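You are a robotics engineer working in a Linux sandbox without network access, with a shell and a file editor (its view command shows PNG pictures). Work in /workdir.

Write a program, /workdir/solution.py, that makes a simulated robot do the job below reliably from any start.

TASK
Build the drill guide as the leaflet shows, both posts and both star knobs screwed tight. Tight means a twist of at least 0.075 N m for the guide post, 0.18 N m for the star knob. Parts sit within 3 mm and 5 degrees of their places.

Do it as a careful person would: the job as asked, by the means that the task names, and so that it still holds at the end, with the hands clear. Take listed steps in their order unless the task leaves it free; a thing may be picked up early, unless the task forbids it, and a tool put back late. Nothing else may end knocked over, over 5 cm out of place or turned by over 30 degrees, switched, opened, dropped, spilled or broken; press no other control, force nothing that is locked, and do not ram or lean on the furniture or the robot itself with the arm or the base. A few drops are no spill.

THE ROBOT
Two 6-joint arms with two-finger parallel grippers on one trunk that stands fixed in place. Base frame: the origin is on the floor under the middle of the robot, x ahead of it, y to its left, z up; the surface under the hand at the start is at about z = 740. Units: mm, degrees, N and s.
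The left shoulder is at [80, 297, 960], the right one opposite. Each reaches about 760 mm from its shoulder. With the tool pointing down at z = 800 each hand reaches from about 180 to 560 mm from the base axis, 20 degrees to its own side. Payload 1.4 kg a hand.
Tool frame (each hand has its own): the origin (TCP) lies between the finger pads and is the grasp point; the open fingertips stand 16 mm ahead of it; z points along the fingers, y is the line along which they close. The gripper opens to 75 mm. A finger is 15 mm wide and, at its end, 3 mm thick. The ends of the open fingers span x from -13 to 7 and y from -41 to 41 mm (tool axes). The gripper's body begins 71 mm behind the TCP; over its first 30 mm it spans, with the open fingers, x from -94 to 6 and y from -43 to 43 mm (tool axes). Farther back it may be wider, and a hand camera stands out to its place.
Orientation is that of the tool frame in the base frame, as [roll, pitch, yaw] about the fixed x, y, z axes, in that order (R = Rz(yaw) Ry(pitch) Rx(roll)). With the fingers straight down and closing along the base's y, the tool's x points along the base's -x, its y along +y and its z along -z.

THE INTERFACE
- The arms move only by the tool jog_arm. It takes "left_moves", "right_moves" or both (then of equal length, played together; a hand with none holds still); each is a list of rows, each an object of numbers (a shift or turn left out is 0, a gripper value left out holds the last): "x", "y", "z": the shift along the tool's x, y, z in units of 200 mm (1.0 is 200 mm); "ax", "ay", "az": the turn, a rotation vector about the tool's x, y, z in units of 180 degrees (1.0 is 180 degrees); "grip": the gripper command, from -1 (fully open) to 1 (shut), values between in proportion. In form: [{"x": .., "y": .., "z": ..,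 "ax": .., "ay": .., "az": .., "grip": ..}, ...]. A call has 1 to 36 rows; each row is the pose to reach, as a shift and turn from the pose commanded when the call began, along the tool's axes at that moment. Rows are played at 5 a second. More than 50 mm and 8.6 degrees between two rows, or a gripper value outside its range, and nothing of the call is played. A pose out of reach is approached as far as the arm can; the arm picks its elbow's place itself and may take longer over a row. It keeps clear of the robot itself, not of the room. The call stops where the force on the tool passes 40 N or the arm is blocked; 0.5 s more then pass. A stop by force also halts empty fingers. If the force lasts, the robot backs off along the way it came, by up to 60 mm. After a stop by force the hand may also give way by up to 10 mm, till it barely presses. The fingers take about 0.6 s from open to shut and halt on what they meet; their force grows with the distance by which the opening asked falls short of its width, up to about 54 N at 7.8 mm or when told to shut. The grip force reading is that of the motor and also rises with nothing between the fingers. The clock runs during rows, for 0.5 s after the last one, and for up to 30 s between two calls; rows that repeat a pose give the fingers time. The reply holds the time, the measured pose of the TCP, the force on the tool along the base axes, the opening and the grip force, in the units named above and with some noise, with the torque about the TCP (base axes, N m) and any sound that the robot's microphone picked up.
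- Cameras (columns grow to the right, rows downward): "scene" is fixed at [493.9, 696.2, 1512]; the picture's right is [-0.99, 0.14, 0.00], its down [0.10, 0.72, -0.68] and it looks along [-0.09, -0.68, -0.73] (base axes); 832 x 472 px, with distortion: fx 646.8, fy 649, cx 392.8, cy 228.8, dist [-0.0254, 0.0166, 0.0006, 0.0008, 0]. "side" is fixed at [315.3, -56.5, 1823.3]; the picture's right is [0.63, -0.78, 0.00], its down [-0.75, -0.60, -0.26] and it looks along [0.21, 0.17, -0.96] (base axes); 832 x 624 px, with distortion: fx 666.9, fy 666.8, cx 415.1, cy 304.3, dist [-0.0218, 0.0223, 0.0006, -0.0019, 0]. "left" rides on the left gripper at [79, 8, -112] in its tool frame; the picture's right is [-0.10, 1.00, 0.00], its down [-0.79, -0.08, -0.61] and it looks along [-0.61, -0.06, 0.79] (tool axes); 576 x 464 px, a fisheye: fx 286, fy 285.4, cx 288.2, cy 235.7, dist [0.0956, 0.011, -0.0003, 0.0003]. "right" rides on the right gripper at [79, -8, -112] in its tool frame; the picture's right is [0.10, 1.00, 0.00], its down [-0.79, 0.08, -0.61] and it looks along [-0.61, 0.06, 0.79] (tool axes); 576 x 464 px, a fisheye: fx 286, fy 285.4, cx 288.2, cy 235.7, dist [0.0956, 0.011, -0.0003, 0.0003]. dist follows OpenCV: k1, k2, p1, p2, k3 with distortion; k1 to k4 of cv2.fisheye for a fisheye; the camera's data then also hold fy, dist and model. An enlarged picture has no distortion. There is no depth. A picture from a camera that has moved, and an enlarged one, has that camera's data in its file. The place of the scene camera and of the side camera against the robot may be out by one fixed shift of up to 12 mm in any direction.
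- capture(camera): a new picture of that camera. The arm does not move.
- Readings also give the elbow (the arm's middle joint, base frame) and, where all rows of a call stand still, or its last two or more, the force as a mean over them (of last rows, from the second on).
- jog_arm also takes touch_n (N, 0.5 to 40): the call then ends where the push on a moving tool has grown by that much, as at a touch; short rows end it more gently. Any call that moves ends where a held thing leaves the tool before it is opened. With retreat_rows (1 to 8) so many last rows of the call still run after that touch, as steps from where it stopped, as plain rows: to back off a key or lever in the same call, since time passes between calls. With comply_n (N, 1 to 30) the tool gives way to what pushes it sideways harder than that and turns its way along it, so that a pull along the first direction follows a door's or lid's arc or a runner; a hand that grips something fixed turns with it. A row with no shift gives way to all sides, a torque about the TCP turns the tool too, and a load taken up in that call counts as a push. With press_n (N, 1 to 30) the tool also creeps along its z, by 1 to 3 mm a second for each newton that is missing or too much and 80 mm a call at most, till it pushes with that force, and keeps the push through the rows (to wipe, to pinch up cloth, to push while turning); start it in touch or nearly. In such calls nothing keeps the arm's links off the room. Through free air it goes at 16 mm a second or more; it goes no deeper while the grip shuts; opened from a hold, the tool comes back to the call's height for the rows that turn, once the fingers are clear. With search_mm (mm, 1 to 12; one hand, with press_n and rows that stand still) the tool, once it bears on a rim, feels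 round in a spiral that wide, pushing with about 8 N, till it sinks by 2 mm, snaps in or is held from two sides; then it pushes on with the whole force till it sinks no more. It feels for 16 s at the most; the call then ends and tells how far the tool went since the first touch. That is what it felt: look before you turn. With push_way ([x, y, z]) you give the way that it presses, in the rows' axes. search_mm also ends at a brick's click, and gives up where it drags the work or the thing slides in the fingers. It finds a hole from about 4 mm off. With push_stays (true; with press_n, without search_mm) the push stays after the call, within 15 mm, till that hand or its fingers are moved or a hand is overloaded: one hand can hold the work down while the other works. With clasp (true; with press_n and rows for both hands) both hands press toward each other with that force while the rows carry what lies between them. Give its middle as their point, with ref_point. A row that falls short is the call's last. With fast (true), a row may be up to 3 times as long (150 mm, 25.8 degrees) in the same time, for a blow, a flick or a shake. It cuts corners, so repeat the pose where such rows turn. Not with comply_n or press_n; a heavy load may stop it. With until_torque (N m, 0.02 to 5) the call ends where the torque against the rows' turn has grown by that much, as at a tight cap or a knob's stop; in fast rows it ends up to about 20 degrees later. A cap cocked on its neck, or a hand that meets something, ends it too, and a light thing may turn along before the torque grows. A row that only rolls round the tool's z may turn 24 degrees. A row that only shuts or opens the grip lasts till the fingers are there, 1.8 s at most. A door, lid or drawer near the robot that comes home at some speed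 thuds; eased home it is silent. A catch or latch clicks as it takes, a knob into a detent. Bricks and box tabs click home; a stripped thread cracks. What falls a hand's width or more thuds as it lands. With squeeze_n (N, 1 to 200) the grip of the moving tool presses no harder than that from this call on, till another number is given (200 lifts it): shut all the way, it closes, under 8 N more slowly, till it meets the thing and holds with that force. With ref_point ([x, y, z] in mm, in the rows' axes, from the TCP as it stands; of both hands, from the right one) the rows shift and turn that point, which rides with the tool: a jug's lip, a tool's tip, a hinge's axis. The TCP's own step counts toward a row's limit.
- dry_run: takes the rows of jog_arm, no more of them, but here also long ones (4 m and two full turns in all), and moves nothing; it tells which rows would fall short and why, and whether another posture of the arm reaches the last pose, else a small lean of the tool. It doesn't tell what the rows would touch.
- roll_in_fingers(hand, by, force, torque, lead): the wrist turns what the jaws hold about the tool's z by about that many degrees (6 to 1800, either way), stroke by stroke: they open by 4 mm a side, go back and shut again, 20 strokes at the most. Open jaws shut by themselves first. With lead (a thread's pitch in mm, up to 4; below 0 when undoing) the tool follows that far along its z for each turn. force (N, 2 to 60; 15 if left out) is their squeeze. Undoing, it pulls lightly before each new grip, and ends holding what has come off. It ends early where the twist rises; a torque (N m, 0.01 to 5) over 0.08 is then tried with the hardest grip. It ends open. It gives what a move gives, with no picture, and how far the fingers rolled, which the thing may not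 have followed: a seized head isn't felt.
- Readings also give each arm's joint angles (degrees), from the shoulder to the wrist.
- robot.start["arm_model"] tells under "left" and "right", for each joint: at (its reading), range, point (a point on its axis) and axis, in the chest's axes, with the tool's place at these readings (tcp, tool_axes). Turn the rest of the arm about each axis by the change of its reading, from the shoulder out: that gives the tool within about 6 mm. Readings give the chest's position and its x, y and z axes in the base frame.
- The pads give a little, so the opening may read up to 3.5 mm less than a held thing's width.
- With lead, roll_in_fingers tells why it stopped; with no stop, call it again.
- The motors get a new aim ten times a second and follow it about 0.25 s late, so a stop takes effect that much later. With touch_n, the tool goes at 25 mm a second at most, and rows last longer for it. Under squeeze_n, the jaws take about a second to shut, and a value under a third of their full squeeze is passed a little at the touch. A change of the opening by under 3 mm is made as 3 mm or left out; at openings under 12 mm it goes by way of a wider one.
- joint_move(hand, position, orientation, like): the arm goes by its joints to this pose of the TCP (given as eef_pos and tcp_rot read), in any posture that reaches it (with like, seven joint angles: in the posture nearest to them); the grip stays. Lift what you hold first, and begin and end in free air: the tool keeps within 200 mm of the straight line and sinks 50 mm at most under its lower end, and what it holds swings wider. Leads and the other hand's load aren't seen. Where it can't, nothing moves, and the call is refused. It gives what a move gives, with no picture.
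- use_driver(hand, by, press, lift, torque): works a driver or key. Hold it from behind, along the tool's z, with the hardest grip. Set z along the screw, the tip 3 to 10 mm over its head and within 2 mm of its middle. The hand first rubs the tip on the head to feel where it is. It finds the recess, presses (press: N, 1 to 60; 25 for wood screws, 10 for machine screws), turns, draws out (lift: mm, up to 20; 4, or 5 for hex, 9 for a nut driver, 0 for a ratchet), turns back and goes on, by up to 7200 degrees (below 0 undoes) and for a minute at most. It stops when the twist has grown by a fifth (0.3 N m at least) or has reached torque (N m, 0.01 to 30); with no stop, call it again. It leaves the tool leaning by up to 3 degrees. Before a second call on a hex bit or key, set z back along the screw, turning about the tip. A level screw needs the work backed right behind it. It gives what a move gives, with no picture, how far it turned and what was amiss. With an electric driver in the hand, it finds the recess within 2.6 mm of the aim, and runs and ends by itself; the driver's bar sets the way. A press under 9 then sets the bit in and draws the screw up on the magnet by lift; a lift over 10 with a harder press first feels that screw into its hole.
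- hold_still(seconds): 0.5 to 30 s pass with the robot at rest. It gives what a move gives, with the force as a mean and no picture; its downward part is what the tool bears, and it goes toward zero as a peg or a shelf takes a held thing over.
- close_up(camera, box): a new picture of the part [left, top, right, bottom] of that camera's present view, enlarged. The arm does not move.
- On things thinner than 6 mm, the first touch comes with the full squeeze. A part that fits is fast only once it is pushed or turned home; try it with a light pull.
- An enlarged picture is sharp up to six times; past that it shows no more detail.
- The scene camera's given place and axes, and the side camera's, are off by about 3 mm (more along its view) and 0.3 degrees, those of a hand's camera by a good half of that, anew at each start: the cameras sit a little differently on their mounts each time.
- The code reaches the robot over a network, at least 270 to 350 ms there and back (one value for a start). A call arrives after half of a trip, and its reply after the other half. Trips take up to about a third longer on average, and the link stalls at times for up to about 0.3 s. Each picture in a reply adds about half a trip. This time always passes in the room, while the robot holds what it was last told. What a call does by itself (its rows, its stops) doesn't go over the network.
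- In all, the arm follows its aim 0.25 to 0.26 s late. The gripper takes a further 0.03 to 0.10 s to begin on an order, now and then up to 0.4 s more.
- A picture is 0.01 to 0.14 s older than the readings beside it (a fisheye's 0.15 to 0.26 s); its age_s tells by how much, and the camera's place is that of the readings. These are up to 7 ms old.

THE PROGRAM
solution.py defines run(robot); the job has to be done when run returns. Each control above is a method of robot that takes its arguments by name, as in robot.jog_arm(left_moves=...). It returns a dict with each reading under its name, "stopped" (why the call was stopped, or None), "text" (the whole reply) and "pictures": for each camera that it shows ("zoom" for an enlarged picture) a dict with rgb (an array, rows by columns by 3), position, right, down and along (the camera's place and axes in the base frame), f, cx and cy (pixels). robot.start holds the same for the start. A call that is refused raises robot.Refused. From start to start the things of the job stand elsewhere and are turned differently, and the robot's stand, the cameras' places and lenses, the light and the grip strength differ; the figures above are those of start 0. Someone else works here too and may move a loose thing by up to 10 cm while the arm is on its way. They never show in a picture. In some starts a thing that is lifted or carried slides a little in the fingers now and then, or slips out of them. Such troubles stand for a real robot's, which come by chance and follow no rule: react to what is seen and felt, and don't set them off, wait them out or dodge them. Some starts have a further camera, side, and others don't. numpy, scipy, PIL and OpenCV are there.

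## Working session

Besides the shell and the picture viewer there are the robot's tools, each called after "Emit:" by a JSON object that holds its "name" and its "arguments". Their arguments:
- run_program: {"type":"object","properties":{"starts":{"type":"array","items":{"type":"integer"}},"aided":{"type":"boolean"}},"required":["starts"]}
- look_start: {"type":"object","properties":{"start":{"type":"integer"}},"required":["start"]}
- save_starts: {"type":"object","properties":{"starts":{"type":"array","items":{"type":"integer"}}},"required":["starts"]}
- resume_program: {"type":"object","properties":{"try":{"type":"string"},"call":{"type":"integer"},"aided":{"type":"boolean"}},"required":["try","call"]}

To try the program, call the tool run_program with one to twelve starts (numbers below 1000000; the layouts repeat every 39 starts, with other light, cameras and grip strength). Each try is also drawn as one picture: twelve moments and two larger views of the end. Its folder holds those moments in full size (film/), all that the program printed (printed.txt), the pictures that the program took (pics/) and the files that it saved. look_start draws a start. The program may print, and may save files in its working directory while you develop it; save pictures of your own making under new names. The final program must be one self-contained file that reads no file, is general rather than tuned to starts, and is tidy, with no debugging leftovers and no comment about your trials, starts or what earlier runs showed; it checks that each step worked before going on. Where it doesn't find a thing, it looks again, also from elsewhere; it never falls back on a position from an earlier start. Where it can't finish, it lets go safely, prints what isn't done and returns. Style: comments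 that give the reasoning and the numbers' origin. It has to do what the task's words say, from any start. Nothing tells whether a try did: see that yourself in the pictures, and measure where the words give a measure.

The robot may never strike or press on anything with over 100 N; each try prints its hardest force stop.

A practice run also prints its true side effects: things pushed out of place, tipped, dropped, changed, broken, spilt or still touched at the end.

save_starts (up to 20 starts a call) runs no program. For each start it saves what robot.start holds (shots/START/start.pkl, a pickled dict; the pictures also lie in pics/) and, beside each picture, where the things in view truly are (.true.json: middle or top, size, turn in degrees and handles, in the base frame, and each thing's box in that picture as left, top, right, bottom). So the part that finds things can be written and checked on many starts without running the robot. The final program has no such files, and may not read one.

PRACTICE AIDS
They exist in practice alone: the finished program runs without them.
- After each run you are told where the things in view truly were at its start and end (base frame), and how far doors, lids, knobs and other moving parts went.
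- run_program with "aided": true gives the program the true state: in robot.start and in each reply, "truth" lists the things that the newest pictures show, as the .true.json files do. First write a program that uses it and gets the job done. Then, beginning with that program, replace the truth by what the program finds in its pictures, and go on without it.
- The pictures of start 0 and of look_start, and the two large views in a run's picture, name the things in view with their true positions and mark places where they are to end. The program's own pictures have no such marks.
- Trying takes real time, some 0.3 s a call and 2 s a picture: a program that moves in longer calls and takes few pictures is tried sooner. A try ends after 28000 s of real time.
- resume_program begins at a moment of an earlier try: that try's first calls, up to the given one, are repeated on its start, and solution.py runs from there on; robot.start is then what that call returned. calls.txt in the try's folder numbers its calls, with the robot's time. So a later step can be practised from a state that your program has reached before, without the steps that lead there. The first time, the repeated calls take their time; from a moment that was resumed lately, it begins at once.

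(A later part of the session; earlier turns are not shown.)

```bash
cd /workdir && cat src/e_hands.py
```

```text
# ---------------------------------------------------------------------------------------------
# Taking parts and putting them in place
# ---------------------------------------------------------------------------------------------

TILTS = (0, 10, 20, 28, 36, 44, 52, 60)
ALL_ROUND = range(0, 360, 10)
ACROSS = [a + b for a in (0, 180) for b in range(-50, 51, 10)]      # fingers clear of the two posts
CREEP = 3.3     # mm that a press of 6 N or more goes through free air in each row but the first


class Grip:
    """How a kind of part is held: its width between the pads, how high over its foot the fingers
    end, the squeeze, the hand's best tilt, and the ways that it may point in the part's frame.
    A part that has fallen over is held at one of the waists, which are heights over its foot."""

    def __init__(self, width, low, squeeze, waists, tilt=10, azimuths=ALL_ROUND, lobes=0, flat=0):
        self.width, self.low, self.squeeze, self.waists = width, low, squeeze, waists
        self.tilt, self.azimuths = tilt, azimuths
        # Six-sided things: how much wider they are over their corners, and an azimuth that meets two
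        # flats. Taken at another, they turn in the fingers.
        self.lobes, self.flat = lobes, flat
        self.opening = min(width + lobes + 14, 75)

    def holds(self, gap):
        """Whether fingers that stopped at this gap are on the part. The pads give by up to 3.5 mm."""
        return self.width - 4 < gap < self.width + self.lobes + 2

    def way(self, azimuth, tilt, height=None, short=0):
        """The tool's pose in the part's frame. The fingers may stop some mm short of the hold."""
        c, s = np.cos(tilt * DEG), np.sin(tilt * DEG)
        if height is None and self.low is None:     # a post: its top is to stay 13 mm from the gripper
            height = POST_LENGTH - 46 / c - TIP[2] * c
        elif height is None:    # the fingertip's lowest corner is 4 mm beyond TIP and 6 mm aside
            height = self.low + 4 * c + 6 * s
        return tool_pose(UP * height, azimuth, tilt) @ shift(z=-TIP[2] - short)

    def off_flat(self, azimuth):
        """How far the part will turn in fingers that close on it at this azimuth."""
        return ((azimuth - self.flat + 30) % 60 - 30) * bool(self.lobes)

    def fallen_holds(self, shape, T):
        """The holds on a part that lies: from above, nearly level, and clear of the table."""
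        tips = [(x, side * (self.opening / 2 + y), 16) for x in (-6, 6) for y in (0, 2.6) for side in (-1, 1)]
        for azimuth, tilt, height in itertools.product(self.azimuths, range(-180, 180, 6), self.waists):
            tool = T @ self.way(azimuth, tilt, height)
            if tool[2, 2] < -0.55 and abs(tool[2, 1]) < 0.52:
                short = max(int(np.ceil((apply(tool, tips)[:, 2].min() - TABLE - 1.2) / tool[2, 2])), 0)
                # The pads still have to reach beyond the part's axis.
                if (4 - short) * abs(np.sin(tilt * DEG)) + 6 * abs(np.cos(tilt * DEG)) > 2.5 and short < 7:
                    half = (self.width + self.lobes) / 2 + 1.5
                    fingers = [(SHAPES["finger" + sign], tool @ shift(0, y, -short)) for sign, y in (("+", half), ("-", -half))]
                    if clearance(fingers, [(shape, T)], 1) > 0.3:
                        yield azimuth, tilt, height, short

    def choices(self, part, putting):
        """The cost, and the arguments for way(), of each hold on the part; cheapest first. The hand's
        tilt counts as it will be when the part is put in, or else as it is when it is taken."""
        T = part.pose
        holds = itertools.product(self.azimuths, TILTS, [None], [0]) if lean(T) < 12 else self.fallen_holds(part.shape, T)
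        costs = []
        for hold in holds:
            tool = T @ self.way(*hold)
            tilt = (hold[1] - self.tilt) / 12 if putting or lean(T) < 12 else (180 - lean(tool)) / 25
            costs.append((tilt ** 2 + (self.off_flat(hold[0]) / 7) ** 2 + (tool[2, 1] / 0.2) ** 2, hold))
        return sorted(costs, key=lambda pair: pair[0])


# At a tilt of 10 degrees a push from below goes through the wrist's axes. At other tilts the soft
# wrist gives way, and the part is carried sideways. Seats and springs want more tilt: with it the
# hand can take them farther down their posts.
GRIPS = {
    "base": Grip(57.7, 10.2, 54, [], 8, ACROSS),    # by the rim round its pocket
    "insert": Grip(44, 13.5, 35, [12, 18]), "bush": Grip(18.8, 22.5, 40, [25]),
    "post": Grip(12, None, 45, [90]), "seat": Grip(26, 2.5, 25, [7], 30), "spring": Grip(19.4, 28, 18, [32], 20),
    "carriage": Grip(10, 85.5, 54, [94], 15, lobes=1.5, flat=30),     # by its shank
    "yoke": Grip(71.7, 3, 40, [8], 10, ACROSS),
    "knob": Grip(25.5, 7, 35, [13], lobes=4),
}
# To move it about on the table, a fallen carriage is held by its chuck, and a post by either end too.
SHIFTING_GRIPS = dict(GRIPS, carriage=Grip(34, 28, 54, [28]), post=Grip(12, None, 54, [30, 85, 135]))


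class Place:
    """Where a part belongs, in the frame of the base. Coming down, the part has to pass narrow gates:
    each is the height of a rim in the work, and the play that the part has there. They stand at
    each x in mouths, and meet the part at under above its foot. A threaded part stands short of
    home by thread until it is screwed."""

    def __init__(self, base, kind, x, z, gates, mouths=None, under=0.0, thread=0.0):
        self.base, self.kind, self.local = base, kind, shift(x, 0, z)
        self.under, self.thread = under, thread
        self.gates = [(level - z - under, play) for level, play in gates]
        self.entry = self.gates[0][0]
        self.mouths = [shift(m, 0, gates[0][0]) for m in mouths or [x]]
        self.turns = (0, 180) if mouths else ALL_ROUND
        self.falls = kind in ("seat", "spring")     # it is let go on its post, and slides home
        # The height down to which the hand has to be able to follow the part, at least.
        self.followed = self.entry - 45 if self.falls else 35 * (kind == "carriage")
        self.part, self.tries, self.stuck, self.done = None, 0, 0, False

    @property
    def pose(self):
        return self.base.pose @ self.local

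    def watched(self):
        """For each mouth, the corners of the space round it."""
        corners = list(itertools.product((-13, 13), (-13, 13), (-10, 22)))
        return [apply(self.base.pose @ mouth, corners) for mouth in self.mouths]

    def miss(self, part):
        """How far the part is from here: mm sideways, mm above, and degrees of lean."""
        T = inv(self.pose) @ part.pose
        return norm(T[:2, 3]), T[2, 3], lean(T)


class Hands(Finder):
    # Planning --------------------------------------------------------------------------------

    def ease(self, arm, poses, gap, close):
        """How well the arm can work at all these poses: 0 with 14 mm of room, a straight wrist and
        a bent elbow. With the elbow nearly straight, its play puts the hand 5 mm off, unseen."""
        if any(apply(poses[0], SHAPES[name].skin)[:, 2].min() < TABLE + 2 for name in ("camera", "gripper")):
            return -np.inf
        postures = list(itertools.takewhile(lambda q: q is not None, map(arm.posture, poses)))
        if len(postures) < len(poses):
            return -np.inf
        room = min(self.room(arm, q, gap, 14, close, alone=True) for q in postures)
        if room < 2:
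            return -np.inf
        q = postures[0]
        cramped = any(arm.posture(T, 8) is None for T in poses)
        stretched = max(4.5 - min(arm.bend(q) for q in postures) / (10 * DEG), 0)
        return 6 * np.log(room / 14) - 1.5 * abs(q[5]) - 2 * abs(q[4] - np.pi / 2) - 2 * cramped - stretched ** 2

    def ease_of_taking(self, arm, part, grip, T):
        """For the tool at the pose T."""
        close = [part, part.parent] + self.of_kind("rest") * (part.kind == "carriage")
        return self.ease(arm, [T, self.stand_off(part, T), shift(z=35) @ T], grip.opening, close)

    def touched(self, part, place):
        """What the fingers and the part come close to at the place: all of the work but the far post."""
        return [part] + [t for t in self.family(place.base)
                         if t.kind != "post" or abs(t.local[0, 3] - place.local[0, 3]) < 70]

    def ease_of_putting(self, part, place, arm, way):
        """For the tool at that pose in the frame of the place."""
        poses = [shift(z=height) @ place.pose @ way for height in (place.entry + 22, place.followed)]
        return self.ease(arm, poses, GRIPS[part.kind].opening, self.touched(part, place))

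    def takes(self, part, grip, putting):
        """The grip's choices on the part as it is now, and how well an arm can take it by each."""
        T = part.pose
        return grip.choices(part, putting), functools.cache(
            lambda arm, *hold: self.ease_of_taking(arm, part, grip, T @ grip.way(*hold)))

    def plan(self, part, grip, takes, leaving, turns):
        """How best to take the part and leave it with one of these turns about its own axis: the score,
        the arm, the tool's pose in the part's frame, and the turn. Leaving rates an arm and a hold."""
        best, (choices, taking) = (-np.inf, None, None, None), takes
        for arm in sorted(self.arms, key=lambda a: norm(a.shoulder - part.middle)):
            for cost, (azimuth, *others) in choices:
                if -cost - 1 < best[0] or cost > 50:
                    break
                score = taking(arm, azimuth, *others) - cost
                if score > best[0]:
                    aligned = azimuth - grip.off_flat(azimuth)
                    ease, turn = max((leaving(arm, (aligned + turn) % 360, *others), turn) for turn in turns)
                    if score + ease > best[0]:
                        best = score + ease, arm, grip.way(azimuth, *others), turn
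                        hold = azimuth, *others  # DBG
            if best[0] > -8:
                break
        self.planned = best[1] and (part.kind, best[1].side, best[0], hold)  # DBG
        return best

    def watch_from_aside(self, helper, points, things, keep_off):
        """Brings the free hand's camera to see the points from another side than the working hand's,
        whose shapes at work are keep_off. False, with the hand parked, if there is no such place."""
        middle = points.mean(0)
        first = unit((middle - self.other(helper).camera.pose[:3, 3]) * [1, 1, 0])
        solids = self.other(helper).solids() + self.fixtures
        solids += [(t.shape, t.pose) for t in self.things if t not in things]
        rated = []
        for azimuth, dip, far in itertools.product(range(-120, 121, 12), (15, 25, 38, 52), (220, 275, 330, 390)):
            way = apply(spun(azimuth), [np.cos(dip * DEG), 0, -np.sin(dip * DEG)])
            # The points are to appear 20 degrees above the picture's middle, clear of the fingers.
            T = tool_pose((0, 0, 0), azimuth, 90 - dip - 18)
            T = shift(*(middle - far * way - apply(T, helper.mount[:3, 3]))) @ T
            q = helper.posture(T)
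            if q is not None and q[2] < 148 * DEG:      # folded farther, the arm meets the trunk
                across = abs(cross(first, unit(way * [1, 1, 0]))[2])
                rated.append((min(across, 0.95) - abs(dip - 25) / 150 - far / 600 - 0.05 * abs(q[5])
                              - hidden(points, middle - far * way, solids).mean(), T, q))
        blocked = []
        for _, T, q in sorted(rated, key=lambda r: -r[0]):
            if (len(blocked) < 5 and all(norm(q - other) > 25 * DEG for other in blocked)
                    and self.room(helper, q, 75) > 25 and clearance(helper.solids(q, 75), keep_off, 45) >= 45):
                with contextlib.suppress(Blocked):
                    self.travel(helper, T, 75, persist=False)
                    self.note("viewpoint", _, q / DEG)  # DBG
                    return True
                blocked.append(q)
        self.note("no viewpoint")  # DBG
        self.park(helper)
        return False

    # Taking and setting down -----------------------------------------------------------------

    @staticmethod
    def way_out(part, T):
        """Tall things are come at and left along the fingers, as their tops are in the way above."""
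        tall = part.kind in ("post", "spring") or (part.kind == "seat" and part.root.kind == "base")
        return -T[:3, 2] if tall else UP

    def stand_off(self, part, T):
        """Where the hand first looks at the part, before it goes to T. In a new posture it may be 12 mm
        off, so the fingertips stay above the top of a post."""
        far = 80 if part.kind == "post" and T[2, 2] < -0.9 else 50
        return shift(*(far * self.way_out(part, T))) @ T

    def back_off(self, arm, part, distance=30):
        self.move(arm, shift(*(distance * self.way_out(part, arm.pose))) @ arm.pose, pace=0.3)

    def check_hold(self, arm):
        """Measures anew how the part lies in the fingers, where it may have slid. False if it can't be seen."""
        arm.held.doubt(1.5)
        return bool(self.look(arm, [arm.held], border=20, doubts=(4, 12)))

    def release(self, arm):
        arm.held = None
        self.set_gap(arm, arm.grip.opening, rest=2)

    def grasp(self, arm, part, grip, way):
        """Takes the part with the tool at that pose in the part's frame, and lifts it clear."""
        expected, out = part.middle, self.way_out(part, part.pose @ way)
        self.park(self.other(arm))
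        self.travel(arm, self.stand_off(part, part.pose @ way), grip.opening)
        # It, or something beside it, may have been moved while the hand was on its way.
        part.loosen(spread(1 if part.parent else 3, 0, 0, 2 * bool(part.shape.period)))
        self.scan(arm)
        if not self.look(arm, [part], border=25, doubts=(6,)):
            raise Lost(part)
        if norm(part.middle - expected) > 25 or self.ease_of_taking(arm, part, grip, part.pose @ way) == -np.inf:
            raise Failed("things have moved round the %s" % part.kind)
        for height, within, pace in ((20, 1.2, 0.5), (0, 0.8, 0.3)):
            self.settle(arm, shift(*(height * out)) @ part.pose @ way, within, pace=pace)
            if not self.look(arm, [part], doubts=(2,)) and part.missed:
                self.back_off(arm, part, 50 - height)
                raise Lost(part)
        self.settle(arm, part.pose @ way, 1.5, pace=0.3)
        self.tell(part)  # DBG
        self.note("at grasp", difference(part.pose @ way, arm.pose) * [1, 1, 1, 57, 57, 57], arm.force, "err", arm.pose[:3, 3] - arm.read[:3, 3])  # DBG
        self.set_gap(arm, 0, squeeze_n=grip.squeeze)
        self.note("closed", arm.gap, self.reply[arm.side + "_gripper_force"], arm.force)  # DBG
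        if not grip.holds(arm.gap):
            self.set_gap(arm, grip.opening)
            self.back_off(arm, part, 50)
            raise Lost(part, "did not come between the fingers")
< truncated lines 261-286 >
... T):
        """Leaves the held part in the pose T, on the table or on what it was taken from."""
        part = arm.held
        self.travel(arm, shift(z=32) @ T @ inv(part.local))
        self.check_hold(arm)
        self.settle(arm, shift(z=32) @ T @ inv(part.local), pace=0.3, tries=2)
        self.lower(arm, shift(z=-10) @ T @ inv(part.local))
        self.release(arm)
        stable = LYING.get(part.kind, 0) * (lean(T) > 45)
        if 5 < abs(lean(T) - stable) < 40 and part.shape.period != 180:     # let go at a slant, it tips
            T = part.shape.resting(apply(T, part.shape.bounds[0]), heading(T[:, 2]) + 90, stable)
        part.put(None, T, np.zeros(6))
        part.loosen(spread(4, 0.1, 0.05, 3 * bool(part.shape.period)) if lean(T) < 25 else spread(6, 1, 1.5, 8))
        self.back_off(arm, part, 50)
        if not self.look(arm, [part], border=25, doubts=(8,)):
            raise Lost(part)
        self.tell(part)  # DBG

    def carry(self, part, poses):
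        """Takes the part to the first of the poses on the table that a hand can bring it to, turned
        about its own axis in any way that leaves it the same. False if there is none."""
        grip, two_sided = SHIFTING_GRIPS[part.kind], part.shape.period == 180
        takes = self.takes(part, grip, False)
        for T in poses:
            @functools.cache
            def leaving(arm, *hold):
                tool = T @ grip.way(*hold)      # a round part can be turned so that the fingers open level
                return self.ease_of_taking(arm, part, grip, tool) if two_sided or abs(tool[2, 1]) < 0.15 else -np.inf

            _, arm, way, turn = self.plan(part, grip, takes, leaving, (0, 180) if two_sided else ALL_ROUND)
            if arm:
                self.note("relay", *self.planned, "to", T[:3, 3], "%.0f" % lean(T))  # DBG
                self.grasp(arm, part, grip, way)
                self.set_down(arm, T @ spun(turn))
                return True
        return False

    # Putting ---------------------------------------------------------------------------------

    def guides(self, place):
        """The parts of the work that show best where the place is."""
        kinds = ("base", "post", "yoke") if place.mouths[0][2, 3] > POST_LENGTH else ("base", "insert")
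        return [t for t in self.family(place.base) if t.kind in kinds]

    def put(self, arm, place):
        """Brings the held part over its place, lines it up by both hands' cameras, lowers it and lets go."""
        part, base, helper, guides = arm.held, place.base, self.other(arm), self.guides(place)
        # After a try that failed, the hand comes from a somewhat other side.
        ease, turn = max((self.ease_of_putting(part, place, arm, spun(turn) @ inv(part.local))
                          + self.random.normal(0, min(place.tries, 1)), turn) for turn in place.turns)
        place.tries += 1
        if ease == -np.inf or (place.tries > 2 and part.missed):
            self.set_down(arm, arm.source)
            raise Failed("the %s lay too badly in the fingers" % part.kind)

        def target():
            """If the part keeps landing on the rim, the pictures err to one side; so the next tries are
            1 mm back, ahead, to the left and to the right, as the hand points."""
            way = -unit(arm.pose[:3, 0] * [1, 1, 0])
            ahead, left = ((0, 0), (0, 0), (-1, 0), (1, 0), (0, 1), (0, -1))[place.stuck % 6]
            return shift(*(ahead * way + left * cross(UP, way))) @ place.pose @ spun(turn)

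        def goal(height):
            return shift(z=height) @ target() @ inv(part.local)

        def tell(tag):  # DBG
            T = inv(place.pose @ spun(turn)) @ part.pose  # DBG
            self.note("  " + tag, T[:3, 3], rotvec(T) / DEG, "F", arm.force, "gap", arm.gap)  # DBG

        def aside():
            """The worst sideways miss of the part at the mouths."""
            T = inv(target()) @ part.pose
            ends = np.array([(mouth[0, 3] - place.local[0, 3], 0, place.under) for mouth in place.mouths])
            return norm((apply(T, ends) - ends)[:, :2]).max()

        def above():
            return place.miss(part)[1]

        def overview(looking):
            """Whether the work was seen."""
            found = [t for eye in looking for t in self.look(eye, guides + [part], border=20, doubts=(4, 12))]
            return any(t in guides for t in found)

        def line_up(gate, play):
            self.settle(arm, goal(gate + 9), 1.5, apply(part.local, place.under * UP), pace=0.3)
            if gate == place.entry:
                for eye, points in itertools.product(eyes, place.watched()):
                    self.look(eye, guides + [part], points, 20, (3,))
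            tell("seen")  # DBG
            # A joint that reverses sticks for a while and bends the path. So every correction is
            # made on the way down, and the hand goes up again if the last one is not enough.
            for height in (6, 3.8, 2.4, 1.2, 9, 6, 3.8, 2.4, 1.2):
                self.move(arm, goal(gate + height), pace=0.3)
                self.note("    step", height, "%.2f %.2f" % (aside(), above() - gate))  # DBG
                if above() < gate + 3.5 and aside() < play / 2:
                    break
            tell("hover")  # DBG

        self.travel(arm, goal(place.entry + 22))
        if not self.check_hold(arm):
            raise Failed("the %s can't be made out in the fingers" % part.kind)
        base.doubt(1)
        eyes, seen = [arm], overview([arm])
        postures = [arm.posture(goal(h), -10) for h in (place.entry, max(place.entry - 100, 0))]
        at_work = [solid for q in postures if q is not None for solid in arm.solids(q)]
        if self.watch_from_aside(helper, np.vstack(place.watched()), guides + [part], at_work):
            eyes.append(helper)
            seen |= overview([helper])
        if not seen:
            raise Lost(base)
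        lowest = place.thread
        if place.followed:
            # The hand can follow only until the top of a post nears the gripper.
            lowest, close = place.gates[-1][0] - 6, self.touched(part, place)
            while lowest > 0 and (q := arm.posture(goal(lowest - 2), 2)) is not None and self.room(arm, q, None, 10, close) > 7:
                lowest -= 2
        deepest = lowest - 8 * (lowest <= place.thread)     # a part that is taken home is pressed there
        gates = list(place.gates)
        for attempt in itertools.count():
            gate, play = gates[0]
            line_up(gate, play)
            self.lower(arm, goal(gates[1][0] + 14 if gates[1:] else deepest))
            tell("down")  # DBG
            if gates[1:] and above() < gate - 8:
                gates, place.stuck = gates[1:], 0
                continue
            if place.falls and not gates[1:]:
                # If it has caught on the post's shoulder, it tips in once it is free.
                self.note("  CAUGHT" if above() > gate - 4 else "  passed")  # DBG
                if above() > gate - 4:
                    self.move(arm, shift(z=2) @ arm.pose, pace=0.3)
                break
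            base.doubt(1 + aside() / 2)
            part.doubt(1)
            seen = overview(eyes)
            tell("checked")  # DBG
            if (seen and not gates[1:] and above() < max(gate - 5, (gate + lowest) / 2)
                    and aside() < 4 and place.miss(part)[2] < 4):
                if above() > lowest + 3:
                    # It is in, and rubs: the hand goes to where the part now points, and pushes harder.
                    # What is still short of home after that slides there once it is let go.
                    self.note("  RUBS", above())  # DBG
                    self.move(arm, goal(above()), pace=0.3)
                    self.lower(arm, goal(deepest), 10)
                    tell("pushed")  # DBG
                break
            self.note("  STUCK", above())  # DBG
            astray = aside() > 4
            place.stuck += 1
            if not seen or astray or attempt > 7:
                self.move(arm, shift(z=max(place.entry + 22 - above(), 0)) @ arm.pose, pace=0.3)
                raise Failed("the %s would not go in" % part.kind) if seen else Lost(base)
            self.move(arm, shift(z=max(gate + 12 - above(), 0)) @ arm.pose, pace=0.3)
            base.doubt(0.7)
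            part.doubt(0.7)
        self.release(arm)
        part.put(base, place.local @ shift(z=place.thread) @ spun(turn), np.zeros(6))
        base.doubt(1)
        self.back_off(arm, part)
        self.confirm(place, part, eyes)

    def confirm(self, place, part, eyes):
        """Looks whether the part that was let go has settled in its place, or hangs at a gate."""
        poses = [part.local] + [shift(z=gate - place.thread) @ part.local for gate, _ in place.gates if gate > 15]
        sigma = spread(0.7, 1.5, 1.5, 2 * bool(part.shape.period))
        points = np.vstack([apply(place.base.pose @ T, part.shape.skin) for T in poses[:1] + poses[-1:]])
        views = [self.picture(eye, points, 25) for eye in eyes]
        for view in views:
            self.fit(view, self.guides(place), doubts=(4,))
        supports = []
        for T in poses:
            with self.belief.trial():
                part.put(place.base, T, sigma)
                supports.append(sum(part.support for view in views if self.fit(view, [part])))
        part.put(place.base, poses[np.argmax(supports)], sigma)
        for view in views:
            self.fit(view, [part])
        off, above, tilt = place.miss(part)
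        self.note("released", supports, np.array(place.miss(part)), self.true(part))  # DBG
        if not any(supports):
            lost = Lost(part, "is not in its place")
            self.forget(part)
            raise lost
        if off > 3 or above > place.thread + 3 or tilt > 6:
            raise Failed("the %s has not settled in its place" % part.kind)
        place.part, part.fitted = part, True

    # Screwing --------------------------------------------------------------------------------

    def sweep(self, arm, place):
        """The best strokes round the part's axis: their score, tilt, first azimuth and length."""
        part, grip, best = place.part, GRIPS[place.kind], (0, 0, 0, 0)
        close = [part] + [t for t in self.family(place.base) if t.kind == "yoke"]
        for tilt in TILTS[:5]:
            poses = [shift(*place.pose[:3, 3]) @ grip.way(a, tilt) for a in ALL_ROUND]
            postures = [arm.posture(T) for T in poses]
            free = [q is not None and arm.posture(self.stand_off(part, T)) is not None and arm.bend(q) > 35 * DEG
                    and self.room(arm, q, grip.opening, 16, close, True, part) > 15 for T, q in zip(poses, postures)]
            for i in np.flatnonzero(free):
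                n = 0
                while n < 16 and free[i - n - 1]:
                    n += 1
                roll = abs(postures[i - n // 2][5])
                best = max(best, (10 * n - 2.5 * abs(tilt - 10) - 10 * roll, tilt, 10 * i, 10 * n))
        return best

    def screw(self, place, pitch, tight, squeeze):
        """Turns the part clockwise, stroke by stroke, until it is home and the fingers slip on it."""
        part, grip = place.part, GRIPS[place.kind]
        (_, tilt, first, span), arm = max(((self.sweep(arm, place), arm) for arm in self.arms), key=lambda s: s[0])
        self.note("sweep", arm.side, tilt, first, span)  # DBG
        if span < 30:
            raise Failed("no room to turn the %s" % part.kind)
        helper, guides = self.other(arm), [t for t in self.family(place.base) if t.kind in ("base", "yoke")]

        def way(turned):
            return shift(*place.pose[:2, 3], part.pose[2, 3]) @ grip.way(first - turned, tilt)

        def arc(start, end):
            return [arm.as_read(way(a)) for a in np.linspace(start, end, 2 + int(abs(end - start) / 7.9))[1:]]

        def stroke(length, **options):
            """Grips, turns, lets go and goes back. Returns how far it turned before a stop, or None."""
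            place.base.doubt(1.2)
            self.belief.loosen(part, spread(0.05, 0.4, 0.1, 30 * bool(part.shape.period)))
            if not self.look(arm, guides + [part], doubts=(5,)):
                self.back_off(arm, part)
                raise Lost(place.base)
            self.settle(arm, way(0), 1.2, TIP, pace=0.5)
            self.set_gap(arm, 0, squeeze_n=squeeze, rest=0)
            if not grip.holds(arm.gap):
                self.set_gap(arm, grip.opening)
                self.back_off(arm, part)
                raise Failed("the fingers did not close on the %s" % part.kind)
            before = arm.pose
            stopped = self.jog(arm, arc(0, length), rest=0, press_n=8, push_way=(-arm.read[2, :3]).tolist(), **options)
            turned = -difference(before, arm.pose)[5] / DEG
            self.note("stroke", squeeze, "%.0f" % turned, bool(stopped), self.reply[arm.side + "_wrist_torque"][2], "dz %.1f" % (arm.pose[2, 3] - before[2, 3]), "gap", arm.gap, "left %.2f" % place.miss(part)[1], self.true(part), self.true(place.base))  # DBG
            self.jog(arm, [arm.aim] + arc(turned, 0), grip.opening, rest=0)
            part.local = part.local @ shift(z=-np.clip(place.miss(part)[1], 0, pitch * turned / 360)) @ spun(-turned)
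            return turned if stopped else None

        def is_home():
            """Twice the twist may also stop the hand early in the thread, so the height is measured anew."""
            self.belief.loosen(part, spread(0, 1.5, 0, 0))
            for eye in eyes:
                self.look(eye, guides + [part], foot, 20, (4,))
            self.note("  home?", place.miss(part)[1], part.support)  # DBG
            return place.miss(part)[1] < 2

        self.park(helper)
        self.travel(arm, self.stand_off(part, way(0)), grip.opening)
        at_work = [solid for a in np.linspace(0, span, 7) for solid in arm.solids(arm.posture(way(a), -10))]
        foot = apply(place.pose, list(itertools.product((-16, 16), (-16, 16), (-5, 25))))
        eyes = [arm] + [helper] * self.watch_from_aside(helper, foot, guides + [part], at_work)
        stops = 0
        for _ in range(int(1.5 * place.thread / pitch * 360 / span) + 5):
            turned = stroke(span, until_torque=tight)
            stops = 0 if turned is None else stops + 1 if turned < 45 else 1
            if stops >= 2 and is_home():
                break
        else:
            if not is_home():
                self.back_off(arm, part)
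                raise Failed("the %s does not go down its thread" % part.kind)
        # The torque reading is too rough to trust alone. Fingers that slip at this squeeze give
        # about twice the twist that is asked, and the thread bears much more.
        for _ in range(2):
            stroke(min(span, 65 if grip.lobes else 40))
        self.back_off(arm, part)
        self.note("screwed", np.array(place.miss(part)), self.true(part))  # DBG
```

```bash
cd /workdir && sed -n 258,290p src/e_hands.py; cat src/f_job.py
```

```text
            self.set_gap(arm, grip.opening)
            self.back_off(arm, part, 50)
            raise Lost(part, "did not come between the fingers")
        out, start = part.pose[:3, 2] if part.parent else UP, part.middle
        part.hand_over(arm)
        arm.held, arm.grip, arm.source = part, grip, part.pose
        self.belief.loosen(part, spread(0.8, 0.5, 0.7, 2 * bool(part.shape.period)))
        # A post stands 28 mm deep in the rack. It may slide in the fingers, so its rise is measured.
        for _ in range(3):
            if (rise := (part.middle - start) @ out) < 35:
                self.move(arm, shift(*((48 - rise) * out)) @ arm.pose, pace=0.3, rest=2)
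                self.check_hold(arm)
        self.note("lifted", arm.gap, arm.force, difference(inv(way), part.local) * [1, 1, 1, 57, 57, 57])  # DBG
        self.tell(part)  # DBG

    def lower(self, arm, goal, force=6):
        """Creeps down to the true pose goal, or until the hand pushes with that force."""
        for _ in range(5):
            before = arm.read
            path = arm.as_read(goal)[:3, 3] - before[:3, 3]
            depth = min(-path[2], 60)
            self.jog(arm, [arm.aim], rest=max(round(depth / CREEP), 1), press_n=force,
                     push_way=(unit(path) @ before[:3, :3]).tolist())
            self.note("  lower", depth, difference(before, arm.read) * [1, 1, 1, 57, 57, 57], arm.force)  # DBG
            gone = before[2, 3] - arm.read[2, 3]
            if gone < 15 or -path[2] - gone < 12:
                break

    def set_down(self, arm, T):
        """Leaves the held part in the pose T, on the table or on what it was taken from."""
        part = arm.held
        self.travel(arm, shift(z=32) @ T @ inv(part.local))
        self.check_hold(arm)


# ---------------------------------------------------------------------------------------------
# The job
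# ---------------------------------------------------------------------------------------------

POST_TOP = BOSS_TOP - POST_FOOT + POST_LENGTH
SHOULDER = BOSS_TOP - POST_FOOT + POST_SHOULDER
# The pitch in mm, the rise of the twist that ends a stroke in N m, and the squeeze in N. The task
# asks for 0.075 and 0.18 N m.
THREADS = {"post": (1.5, 0.1, 40), "knob": (1.0, 0.2, 24)}
# Here both hands reach the tops of both posts with the fingers nearly upright.
WORK_SPOT = np.array([360.0, 0.0])


class Job(Hands):
    def __init__(self, robot):
        super().__init__(robot)
        self.steps = []

    @staticmethod
    def leaflet(base):
        """The leaflet's steps, in their order. The play at a gate includes the chamfers."""
        both = (-POST_X, POST_X)
        return ([Place(base, "insert", 0, POCKET_FLOOR, [(16, 1.9)]), Place(base, "bush", 0, 9, [(29, 2.0)])]
                + [Place(base, "post", x, BOSS_TOP - POST_FOOT, [(BOSS_TOP, 1.7)], thread=4.8) for x in both]
                + [Place(base, "seat", x, BOSS_TOP, [(POST_TOP, 4), (SHOULDER, 1.2)]) for x in both]
                + [Place(base, "spring", x, BOSS_TOP + 14, [(POST_TOP, 4), (SHOULDER, 2)]) for x in both]
                + [Place(base, "carriage", 0, 47, [(POST_TOP, 3.5), (SHOULDER, 1.5)], both, under=48),
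                   Place(base, "yoke", 0, SHOULDER + 0.7, [(POST_TOP, 0.9)], both)]
                + [Place(base, "knob", x, SHOULDER + 16.7, [(POST_TOP, 1.0)], thread=6.3) for x in both])

    def persist(self, action, *arguments, tries=8):
        """Does a step, and begins it anew after a trouble; what was lost is sought first."""
        lost = None
        for left in reversed(range(tries)):
            try:
                if lost:
                    self.search(lost.kind, lost.near)
                return action(*arguments)
            except Failed as trouble:
                self.note("FAILED", trouble)  # DBG
                if not left:
                    raise
                print("Trying again:", trouble)
                lost = trouble if isinstance(trouble, Lost) else None

    def free_room(self, part, T, enough):
        """How far the part, in the pose T, would be from all other things."""
        return clearance([(part.shape, T)], [(t.shape, t.pose) for t in self.things if t is not part], enough)

    def draw_base_near(self):
        """Sets the bare base square before the robot, where there is room round it."""
        if not self.of_kind("base"):
            self.search("base", WORK_SPOT)
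        base = self.of_kind("base")[0]

        def cost(T):
            askew = np.arcsin(abs(T[0, 0])) / DEG
            return norm(T[:2, 3] - WORK_SPOT) + askew + 3 * (35 - self.free_room(base, T, 35))

        poses = [base.shape.resting(WORK_SPOT + (x, y), turn, 0) for x in range(-40, 61, 20)
                 for y in range(-60, 61, 20) for turn in (75, 90, 105)]
        T = min((T for T in poses if self.free_room(base, T, 35) > 15), key=cost, default=base.pose)
        self.note("spot", T[:2, 3], heading(T[:, 0]), cost(T), cost(base.pose))  # DBG
        for arm in self.arms:
            if arm.held:
                return self.set_down(arm, T @ spun(180 * (base.pose[:3, 0] @ T[:3, 0] < 0)))
        if cost(T) < cost(base.pose) - 25:
            self.carry(base, [T])

    def rearrange(self, part, plan):
        """Lays a part that can't be built in as it lies somewhere handier: upright if a hand can do
        that, and else where the plan for it is best. The table leaves the hand about 85 degrees to
        swing through, so a part that is upside down is laid on its side first."""
        standing = {"post": (), "carriage": (), "spring": (0,), "bush": (0,)}.get(part.kind, (0, 10, 18))
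        spots = []
        for arm in sorted(self.arms, key=lambda a: norm(a.shoulder - part.middle)):
            side = np.sign(arm.shoulder[1])
            points = [np.array([x, side * y]) for x in range(280, 521, 40) for y in range(160, 481, 40)]
            spot = max(points, key=lambda p: self.free_room(part, part.shape.resting(p, 0, 0), 150)
                       - norm(p - [420, side * 300]) / 4)
            spots.append((spot, heading(arm.shoulder[:2] - spot) + 90))

        def poses(tilt):
            found = [part.shape.resting(spot, azimuth + turn, tilt)
                     for spot, azimuth in spots for turn in range(0, 360, 45 if tilt else 360)]
            return [T for T in found if self.free_room(part, T, 12) > 10]

        def prospect(T):
            with self.belief.trial():
                part.put(None, T, np.zeros(6))
                return plan(part)[0]

        if lean(part.pose) > 135:
            return self.carry(part, (T for tilt in (90, 100, 108) for T in poses(tilt)))
        return (self.carry(part, (T for tilt in standing for T in poses(tilt)))
                or lean(part.pose) > 45 and self.carry(part, sorted(poses(LYING[part.kind]), key=prospect, reverse=True)))

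    def fetch(self, place):
        """Returns the arm that holds a part for the place, picking one up if need be."""
        for arm in self.arms:
            if arm.held:
                return arm
        grip = GRIPS[place.kind]

        @functools.cache
        def leaving(part, arm, *hold):
            return self.ease_of_putting(part, place, arm, grip.way(*hold))

        def plan(part):
            return self.plan(part, grip, self.takes(part, grip, True), functools.partial(leaving, part), place.turns)

        # A part is laid elsewhere once if the hold on it would be very poor, and again if there is none.
        for least in (-30, -np.inf, -np.inf, None):
            if not self.loose(place.kind):
                self.search(place.kind, place.pose[:3, 3])
            parts = self.loose(place.kind)
            # One that hangs in the work has to be dealt with first.
            parts = [part for part in parts if part.root is place.base] or parts
            (score, arm, way, _), part = max(((plan(part), part) for part in parts), key=lambda pair: pair[0][0])
            arm and plan(part) and self.note("plan", *self.planned)  # DBG
            if least is None or score > least or not self.rearrange(part, plan):
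                break
        if arm is None:
            raise Lost(part, "can't be brought to its place from where it seems to be")
        self.grasp(arm, part, grip, way)
        return arm

    def build_in(self, place):
        if place.part is None:
            self.put(self.fetch(place), place)
        if place.thread:
            self.screw(place, *THREADS[place.kind])
        place.done = True

    def build(self):
        self.persist(self.survey, tries=2)
        self.persist(self.draw_base_near, tries=5)
        self.steps = self.leaflet(self.of_kind("base")[0])
        for place in self.steps:
            self.note("=====", place.kind)  # DBG
            self.persist(self.build_in, place)

    def clear_away(self):
        """Puts back what a hand still holds, or else sets it down where it is, and takes both hands away."""
        for arm in self.arms:
            with contextlib.suppress(Failed):
                if arm.held:
                    self.set_down(arm, arm.source)
            with contextlib.suppress(Failed):
                if part := arm.held:
                    self.lower(arm, shift(z=TABLE - arm.pose[2, 3]) @ arm.pose)
                    self.release(arm)
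                    part.hand_over(None)
                    self.back_off(arm, part, 50)
            with contextlib.suppress(Failed):
                self.park(arm)


def run(robot):
    job = Job(robot)
    try:
        job.build()
    except Failed as trouble:
        print("Stopped:", trouble)
    job.clear_away()
    undone = [place.kind for place in job.steps if not place.done] if job.steps else ["the whole guide"]
    print("Not done: " + ", ".join(undone) if undone else "The drill guide is built.")
```

```bash
cd /workdir && cat src/d_finding.py
```

```text
# ---------------------------------------------------------------------------------------------
# Finding the things on the table
# ---------------------------------------------------------------------------------------------

COUNTS = {"base": 1, "carriage": 1, "yoke": 1, "insert": 1, "seat": 2, "knob": 2, "spring": 2,
          "rack": 1, "bush": 1, "post": 2}
RACK_SLOTS = (("post", 0, 6), ("post", -65, 6), ("bush", 60, 14))   # x along the rack, and z
REST_HEIGHT = 14.0      # of the carriage's lowest point, as it lies on its rest
# The tilts at which a part may come to lie after a fall: leaning on something, on its side, upside
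# down. Springs and the yoke are the same either way up.
FALLEN = {"base": [], "carriage": [90], "yoke": [], "insert": [25, 90, 155, 180], "seat": [25, 90, 155, 180],
          "knob": [55, 90, 180], "spring": [90], "bush": [80, 180], "post": [90]}
LYING = {kind: tilt for kind, tilts in FALLEN.items() for tilt in tilts if abs(tilt - 90) < 20}
FLOORS = {"base": PLATE, "rack": 34.0}      # the heights of the flat tops that a part may fall on
Fallen = collections.namedtuple("Fallen", "kind near radius")      # and where it is likely to lie
SURE = 0.5              # chance likenesses seldom get a support this high
REACH = 720.0           # beyond this from both shoulders nothing can be picked up

# Poses to look from: x, y (to the hand's own side), azimuth and tilt. The camera sees from about
# the tilt to 40 degrees beyond it, so the first two cover the table's near and far half.
LOOKOUTS = ((360, 215, 0, 8), (450, 200, 0, 26), (400, 60, -20, 15), (400, 400, 0, 15),
            (290, 250, 0, 0), (480, 60, -25, 30), (480, 380, 20, 30))
LOOKOUT_HEIGHT = 1030.0     # 85 mm over the finished guide


class Finder(Cell):
    def in_reach(self, points):
        far = np.min([norm((points - arm.shoulder)[..., :2]) for arm in self.arms], 0)
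        return (far < REACH) & (points[..., 0] > 120)

    def loose(self, kind):
        """The things of that kind that are neither built in nor held."""
        return [t for t in self.of_kind(kind) if not t.fitted and t.parent not in self.arms]

    def all_found(self, kind):
        return len(self.of_kind(kind)) == COUNTS[kind] and all(t.proof > SURE for t in self.loose(kind))

    def unexplained(self, view, points, seen, but=()):
        """Which of the points show neither the robot nor a thing that is surely there, but for those named."""
        arm, eye = view.arm, view.arm.camera.pose[:3, 3]
        known = [(t.shape, t.pose) for t in self.things if t not in but
                 and (t in seen or t.root.proof > SURE or t.parent in seen + self.arms or t.kind == "rest")]
        return ~(hidden(points, eye, arm.solids()[:3], 3) | hidden(points, eye, known, 4)
                 | hidden(points, eye, self.other(arm).solids(), 25))

    def amid_table(self, view, patch, seen):
        """Whether mostly table shows round a patch of the picture. Round the leaflet's drawings it
        doesn't: the table keeps its tint within 0.12 even in shadow, and paper is 0.18 or more off."""
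        inner, outer = (cv2.dilate(np.uint8(patch), np.ones((size, size))) for size in (5, 15))
        ring = np.argwhere(outer > inner)
        ring = ring[self.unexplained(view, view.on_level(ring[:, ::-1], TABLE), seen)]
        return (norm(view.tint[tuple(ring.T)] - view.arm.table_tint) < 0.15).sum() >= 0.5 * len(ring)

    def blob_guesses(self, view, mask, kinds, seen, fallen):
        """Takes the largest unexplained patch that has the size of one of these kinds out of the
        mask, and returns each kind that it might be, with its pose."""
        # What has fallen may lie on the base or on the rack, unless it is of the base's own colour.
        stands = [t for t in self.things if t.kind in FLOORS and fallen and fallen.kind in kinds and "base" not in kinds]
        mask[rows, columns] = self.unexplained(view, view.on_level(np.c_[columns, rows], TABLE), seen, stands)
        count, labels = cv2.connectedComponents(cv2.morphologyEx(np.uint8(mask), cv2.MORPH_CLOSE, np.ones((3, 3))))
        sizes = np.bincount(labels.ravel())
        for label in sorted((i for i in range(1, count) if sizes[i] > 20), key=lambda i: -sizes[i]):
            blob, guesses = np.argwhere(labels == label)[:, ::-1], []
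            centre = view.on_level([blob.mean(0)], TABLE)
            floor = max([0] + [FLOORS[t.kind] for t in stands if t.shape.distance(
                apply(inv(t.pose), view.on_level([blob.mean(0)], TABLE + FLOORS[t.kind] + 8) - 10 * UP)) < 0])
            for kind in kinds:
                shape, postures = SHAPES[kind], [(0, 0)] * (kind not in ("bush", "post") and not floor)
                if fallen and kind == fallen.kind and norm((centre[0] - fallen.near)[:2]) < fallen.radius:
                    postures += [(0, 3)] * (kind != "post") + [
                        (turn, tilt) for tilt in FALLEN[kind] for turn in range(0, 360, 30 if tilt < 180 else 360)
                        if turn % 180 == 90 or kind not in ("post", "spring")]
                for turn, tilt in postures:
                    raised = shift(z=floor + REST_HEIGHT * (kind == "carriage" and not tilt))
                    level = apply(raised @ shape.resting(UP, 0, tilt), shape.coloured)[:, 2].mean()
                    spots = view.on_level(blob, level)[:, :2]
                    longest = np.linalg.eigh(np.cov(spots.T))[1][:, 1]
                    T = raised @ shape.resting(spots.mean(0), heading(longest) + turn, tilt)
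                    area = ConvexHull(view.pixels_of(apply(T, shape.coloured))).volume
                    if self.in_reach(T[:3, 3]) and 0.2 < len(blob) / area < 1.7:
                        guesses.append((kind, T))
            # The carriage is raised, and may show against the leaflet.
            if guesses and ("carriage" in kinds or self.amid_table(view, labels == label, seen)):
                mask[labels == label] = False
                return guesses
        return []

    def rack_guesses(self, view, seen):
        """The rack is of the table's own colour, so it is sought by its outline: the picture is laid
        flat at the heights of its top and its foot, and a rectangle is slid over both."""
        cell, half = 3.0, 36
        length, width, height = 2 * SHAPES["rack"].bounds[1]
        grid = np.stack(np.meshgrid(np.arange(200, 860, cell), np.arange(-600, 600, cell), TABLE), 3)[:, :, 0]
        slopes = []
        for z in (height, 0):
            points = grid.reshape(-1, 3) + z * UP
            pixels = view.pixels_of(points)
            usable = view.within(pixels, 8)
            usable[usable] = self.unexplained(view, points[usable], seen)
            flat = cv2.remap(view.log.mean(2), np.float32(pixels).reshape(len(grid), -1, 2), None, cv2.INTER_LINEAR)
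            slopes.append([cv2.Sobel(flat, -1, *order) / 8 * usable.reshape(flat.shape) for order in ((1, 0), (0, 1))])
        scores = np.zeros((45, *grid.shape[:2]))
        for i, (turn, sides) in itertools.product(range(45), ((0, (length, width)), (90, (width, length)))):
            T, lines = spun(4 * i + turn), np.zeros((2 * half + 1,) * 2, np.float32)
            for side in (-1, 1):
                ends = apply(T, np.c_[np.array([(-1, side), (1, side)]) * sides / 2, [0, 0]])
                cv2.line(lines, *np.round(ends[:, :2] / cell + half).astype(int).tolist(), 1.0)
            lines *= sides[0] / (length + width) / lines.sum()
            for weight, (gx, gy) in zip((1, 0.5), slopes):
                clear = (np.abs(gx * T[0, 1] + gy * T[1, 1]) - np.abs(gx * T[0, 0] + gy * T[1, 0])).clip(0)
                scores[i] += weight * cv2.filter2D(np.float32(clear / (clear + 0.03)), -1, lines)
        best = scores.max(0) * self.in_reach(grid)
        for _ in range(3):
            at = np.unravel_index(best.argmax(), best.shape)
            self.note("  rack guess", grid[at], 4 * scores.argmax(0)[at], best[at])  # DBG
            if best[at] > 0.25:
                yield [("rack", shift(*grid[at]) @ spun(4 * scores.argmax(0)[at] + turn)) for turn in (0, 180)]
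            best[norm(grid - grid[at]) < 15] = 0

    def enter(self, kind, T, seen):
        """Lists a thing at a rough pose: as a known one that was near there, as the least sure one if
        all of its kind are known already, and else as a new one. Returns it and what stands in it."""
        sigma = spread(100, 0.1, 0.05, {"rack": 3, "knob": 15}.get(kind, 8) * bool(SHAPES[kind].period))
        if lean(T) > 1:     # it has fallen, and may lie on something
            sigma = spread(100, 4, 3, 3 if kind == "post" else 10)
        near = [t for t in self.loose(kind) if t not in seen and norm(t.pose[:3, 3] - T[:3, 3]) < 25]
        if near or len(self.of_kind(kind)) == COUNTS[kind]:
            thing = min(near or self.loose(kind), key=lambda t: t.proof)
            thing.proof *= not near
            flipped = kind == "base" and thing.pose[:3, 0] @ T[:3, 0] < 0
            thing.put(None, T @ spun(180 * flipped), np.zeros(6))
        else:
            thing = Thing(self.belief, kind, None, T, np.zeros(6))
            self.things = self.things + [thing] + [
                Thing(self.belief, part, thing, shift(x, 0, z), spread(0.7, 0.3, 1.5 * (part == "post"), 0))
                for part, x, z in RACK_SLOTS if kind == "rack"]
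        thing.loosen(sigma)
        return [thing] + [t for t in self.things if t.parent is thing]

    def identify(self, arm, guesses, seen):
        """Tries the guesses in one enlarged picture. Enters the best and returns it, if it matches."""
        points = [apply(T, SHAPES[kind].skin) for kind, T in guesses]
        points += [apply(T, [(-65, 0, POST_LENGTH)]) for kind, T in guesses if kind == "rack"]
        view = self.picture(arm, np.vstack(points), 15)
        best, things = (0, None), self.things
        for kind, T in guesses:
            # With more freedom a fallen thing fits a little better, and only a dropped one is likely to lie.
            dropped = len(self.of_kind(kind)) < COUNTS[kind]
            handicap = 0.05 * (lean(T) > 1) + 0.15 * (lean(T) > 1 and not dropped)
            with self.belief.trial():
                group = self.enter(kind, T, seen)
                least = max(0.42, group[0].proof + 0.08)
                found = self.fit(view, group if kind == "rack" else group[:1], 0.3)
                support = sum(t.support for t in found) / (len(group) if kind == "rack" else 1)
                self.note("  try", kind, T[:2, 3], "%.0f %.2f" % (lean(T), support))  # DBG
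                if group[0] in found and support - handicap > max(least, best[0]):
                    # Small things also fit the lettering on the base, but for their colour.
                    fit = Fit(view, group[0], functools.partial(self.blockers, arm, group[0]))
                    self.note("    painted %.2f" % fit.colour_share(("black", "steel")))  # DBG
                    if lean(T) < 1 or fit.colour_share(("black", "steel")) > 0.33:
                        best = support - handicap, (kind, T)
            self.things = things
        if best[1] is None:
            return []
        kind, T = best[1]
        group = self.enter(kind, T, seen)
        self.fit(view, group, 0.3)
        [self.tell(t) for t in group]  # DBG
        if kind == "carriage" and lean(T) < 1:
            for rest in self.of_kind("rest"):
                self.forget(rest)
            self.things = self.things + [
                Thing(self.belief, "rest", None, shift(z=-REST_HEIGHT) @ group[0].pose, np.zeros(6))]
        return group

    def scan(self, arm, fallen=None):
        """Looks over the table: checks the known things, and enters new and moved ones. What may have
        fallen is also sought lying."""
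        view = self.picture(arm)
        if arm.table_tint is None:
            # From a lookout, the middle of the picture's upper half is nearly all table.
            arm.table_tint = np.median(view.tint[60:200, 160:420], (0, 1))
        standing = [t for t in self.things if t.kind != "rest" and t.parent not in self.arms]
        seen = self.fit(view, sorted(standing, key=lambda t: (t.kind != "base", t.parent is not None)))
        for thing in standing:
            # Before a doubtful thing is sought elsewhere, its own place gets a closer look.
            if (thing.proof < SURE and not thing.fitted and view.within(view.pixels_of([thing.middle]), 20)[0]
                    and not hidden(thing.middle[None], arm.camera.pose[:3, 3], arm.solids()[:3])[0]):
                seen += self.look(arm, [thing], border=20, doubts=(4,))

        def seek(*kinds):
            mask = view.painted(SHAPES[kinds[0]].colour)
            for _ in range(6):
                wanted = [kind for kind in kinds if not self.all_found(kind)]
                guesses = wanted and self.blob_guesses(view, mask, wanted, seen, fallen)
                if not guesses:
                    break
                seen.extend(self.identify(arm, guesses, seen))

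        # The base comes first: its outline also tells how the camera truly stands to the table.
        seek("base", "carriage")
        for kind in ("yoke", "insert", "seat"):
            seek(kind)
        if all(rack.missed and len(self.family(rack)) > 1 for rack in self.of_kind("rack")):
            for guesses in self.rack_guesses(view, seen):
                seen += self.identify(arm, guesses, seen)
                if any(t.kind == "rack" for t in seen):
                    break
        seek("knob", "spring")
        if fallen and SHAPES[fallen.kind].colour == "steel":
            seek(fallen.kind)

    def lookouts(self):
        """The arms and poses to look over the table from."""
        for x, y, azimuth, tilt in LOOKOUTS:
            for arm in self.arms[::-1]:
                side = np.sign(arm.shoulder[1])
                yield arm, tool_pose((x, y * side, LOOKOUT_HEIGHT), azimuth * side, tilt)

    def park(self, arm):
        """Takes the hand out of the other's way, high up at its own side."""
        side = np.sign(arm.shoulder[1])
        T = tool_pose((330, 400 * side, LOOKOUT_HEIGHT), 20 * side, 10)
        if norm(arm.pose[:3, 3] - T[:3, 3]) > 30:
            self.travel(arm, T)

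    def go_looking(self, arm, T):
        """Goes to a lookout; False if there is no room."""
        q = arm.posture(T, 0)
        if q is None or self.room(arm, q, alone=True) < 25:
            return False
        with contextlib.suppress(Blocked):
            if self.room(arm, q) < 30:
                self.park(self.other(arm))
            self.travel(arm, T, None if arm.held else 75)
            return True
        return False

    def survey(self):
        """Finds all things, from as many lookouts as it takes."""
        for i, (arm, T) in enumerate(self.lookouts()):
            if i >= 4 and all(self.all_found(kind) for kind in COUNTS if kind != "rack"):
                break
            if self.go_looking(arm, T):
                if arm.table_tint is None:
                    self.calibrate(arm)
                self.scan(arm)

    def search(self, kind, near):
        """Looks for all loose things of that kind from one lookout after another, the nearest first."""
        def distance(lookout):
            return norm(apply(lookout[1], (-100, 0, 260))[:2] - near[:2])

        for i, (arm, T) in enumerate(sorted(self.lookouts(), key=distance)):
            if self.go_looking(arm, T):
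                self.scan(arm, Fallen(kind, near, 250 + 50 * i))
            if self.all_found(kind):
                return
        gone = [thing for thing in self.loose(kind) if thing.proof < SURE / 2]
        if gone == self.loose(kind):
            raise Failed("the %s is nowhere to be seen" % kind)
        for thing in gone:
            self.forget(thing)
```

```bash
cd /workdir && cat /tmp/t13.py; cat dev/x13.py; cat dev/lab.py
```

```text
import sys; sys.path.insert(0,'/workdir/dev')
from lab import *
import copy
for run,ov,tilt in(('031_start22','0234',44),('031_start22','0214',44),('031_start21','0289',28),('031_start24','0205',28)):
    f=find(run,ov); r=[]
    for s in range(-8,45,4):
        c,a,v=scene(run,f,'left',11.2); b=copy.copy(a); b.solids=lambda:[]; c.arms=[a,b]
        w=GRIPS['post'].way(110,tilt); t=Thing(c.belief,'post',a,inv(w)@shift(z=-s),spread(.8,.5,.7,0)); c.things=[t]; t.doubt(3)
        c.fit(v,[t]); r.append('%.2f(%d)'%(t.support,-(w@t.local)[2,3]))
    print(*r)
"""Chosen steps of the job; practises recovery by opening the hand on the way."""
from dbg import *
import traceback,resource,json
class J(Dev,Job):
    drop=False; cut=None
    def call(s,name,**kw):
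        if s.cut is not None and name=='jog_arm':
            key=[k for k in kw if k.endswith('_moves')][0]; rows=kw[key]; k=int(s.cut*(len(rows)-2)); s.cut=None
            arm=s.arms[key[0]=='r']; rows=[dict(r,grip=-1.0 if i>=k else 1.0) for i,r in enumerate(rows[:k+3])]
            super().call(name,**{key:rows+rows[-1:]*6}); arm.aim=arm.read
            part=arm.held; lost=Lost(part,'was dropped'); arm.held=None; s.forget(part)
            s.note('INJECT drop',part.kind,lost.near); raise lost
        return super().call(name,**kw)
    def put(s,arm,place):
        if s.drop: s.drop=False; s.cut=s.rng.uniform(0.1,1)
        super().put(arm,place)
    def screw(s,place,*a):
        if place.kind in s.cfg['screw']: super().screw(place,*a)
    def build(s):
        n=os.path.basename(os.getcwd()).split('start')[1]
        s.cfg=json.load(open('/workdir/dev/plans.json'))[n]; s.rng=np.random.default_rng(int(n)+s.cfg.get('seed',0))
        s.persist(s.survey,tries=2); s.persist(s.draw_base_near,tries=5); s.steps=s.leaflet(s.of_kind('base')[0])
        for i in s.cfg['steps']:
            place=s.steps[i]; s.note('=====',place.kind); s.drop=i in s.cfg['drop']
            try: s.persist(s.build_in,place,tries=s.cfg.get('tries',6))
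            except Failed as e:
                s.note('GAVE UP',e); s.clear_away()
                if place.kind in s.cfg['screw'] or place.kind=='insert' and 0: return
                for t in s.loose(place.kind)[:1]: t.fitted=True
def run(robot):
    s=J(robot); s.truth=robot.start.get('truth',{}); t0=time.time()
    try:
        try: s.build()
        except Failed as e: s.note('GAVE UP',e)
        s.clear_away()
    except Exception: s.note('CRASH',traceback.format_exc())
    s.note('END',sum(p.done for p in s.steps),'real %.0f cpu %.0f rss %d'%(time.time()-t0,time.process_time(),resource.getrusage(0).ru_maxrss/1000))
"""Fits things to one recorded picture, offline."""
from errdata import *
import sys; sys.path.insert(0,'/tmp')
def find(run,ov):
    o=cv2.imread(sorted(glob.glob(f'/workdir/runs/{run}/ov/{ov}*'))[-1]); best=None; s=lambda i:cv2.resize(i,(40,40),interpolation=cv2.INTER_AREA)
    c=int(ov[:4]); fs=[f for f in sorted(glob.glob(f'/workdir/runs/{run}/pics/*.png')) if c-3<=int(os.path.basename(f).split('_')[0])<=c*1.35+10]
    for f in fs:
        i=cv2.imread(f)
        if i.shape==o.shape:
            d=np.abs(s((i/255.)**0.7*255)-s(o)).mean()
            if best is None or d<best[0]: best=d,f
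    return best[1]
def scene(run,f,side,gap=75,loose=1):
    n=run.split('start')[1]; start=pickle.load(open(f'/workdir/shots/{n}/start.pkl','rb')); pic=json.load(open(f[:-3]+'json'))
    c=Cell.__new__(Cell); c.belief=Belief(); c.note=c.draw=lambda *a:None; c.fixtures=[]; c.things=[]
    a=FreeArm(c.belief,side,start); c.arms=[a,a]; a.solids=lambda s=a.solids:s()[:3]; a.read=camera_pose(pic)@inv(a.mount); a.gap=gap
    c.belief.reset(a,a.ERRORS*loose)
    pic['rgb']=np.array(Image.open(f).convert('RGB')); v=View(pic,a); a.table_tint=np.median(v.tint,(0,1))
    return c,a,v
```

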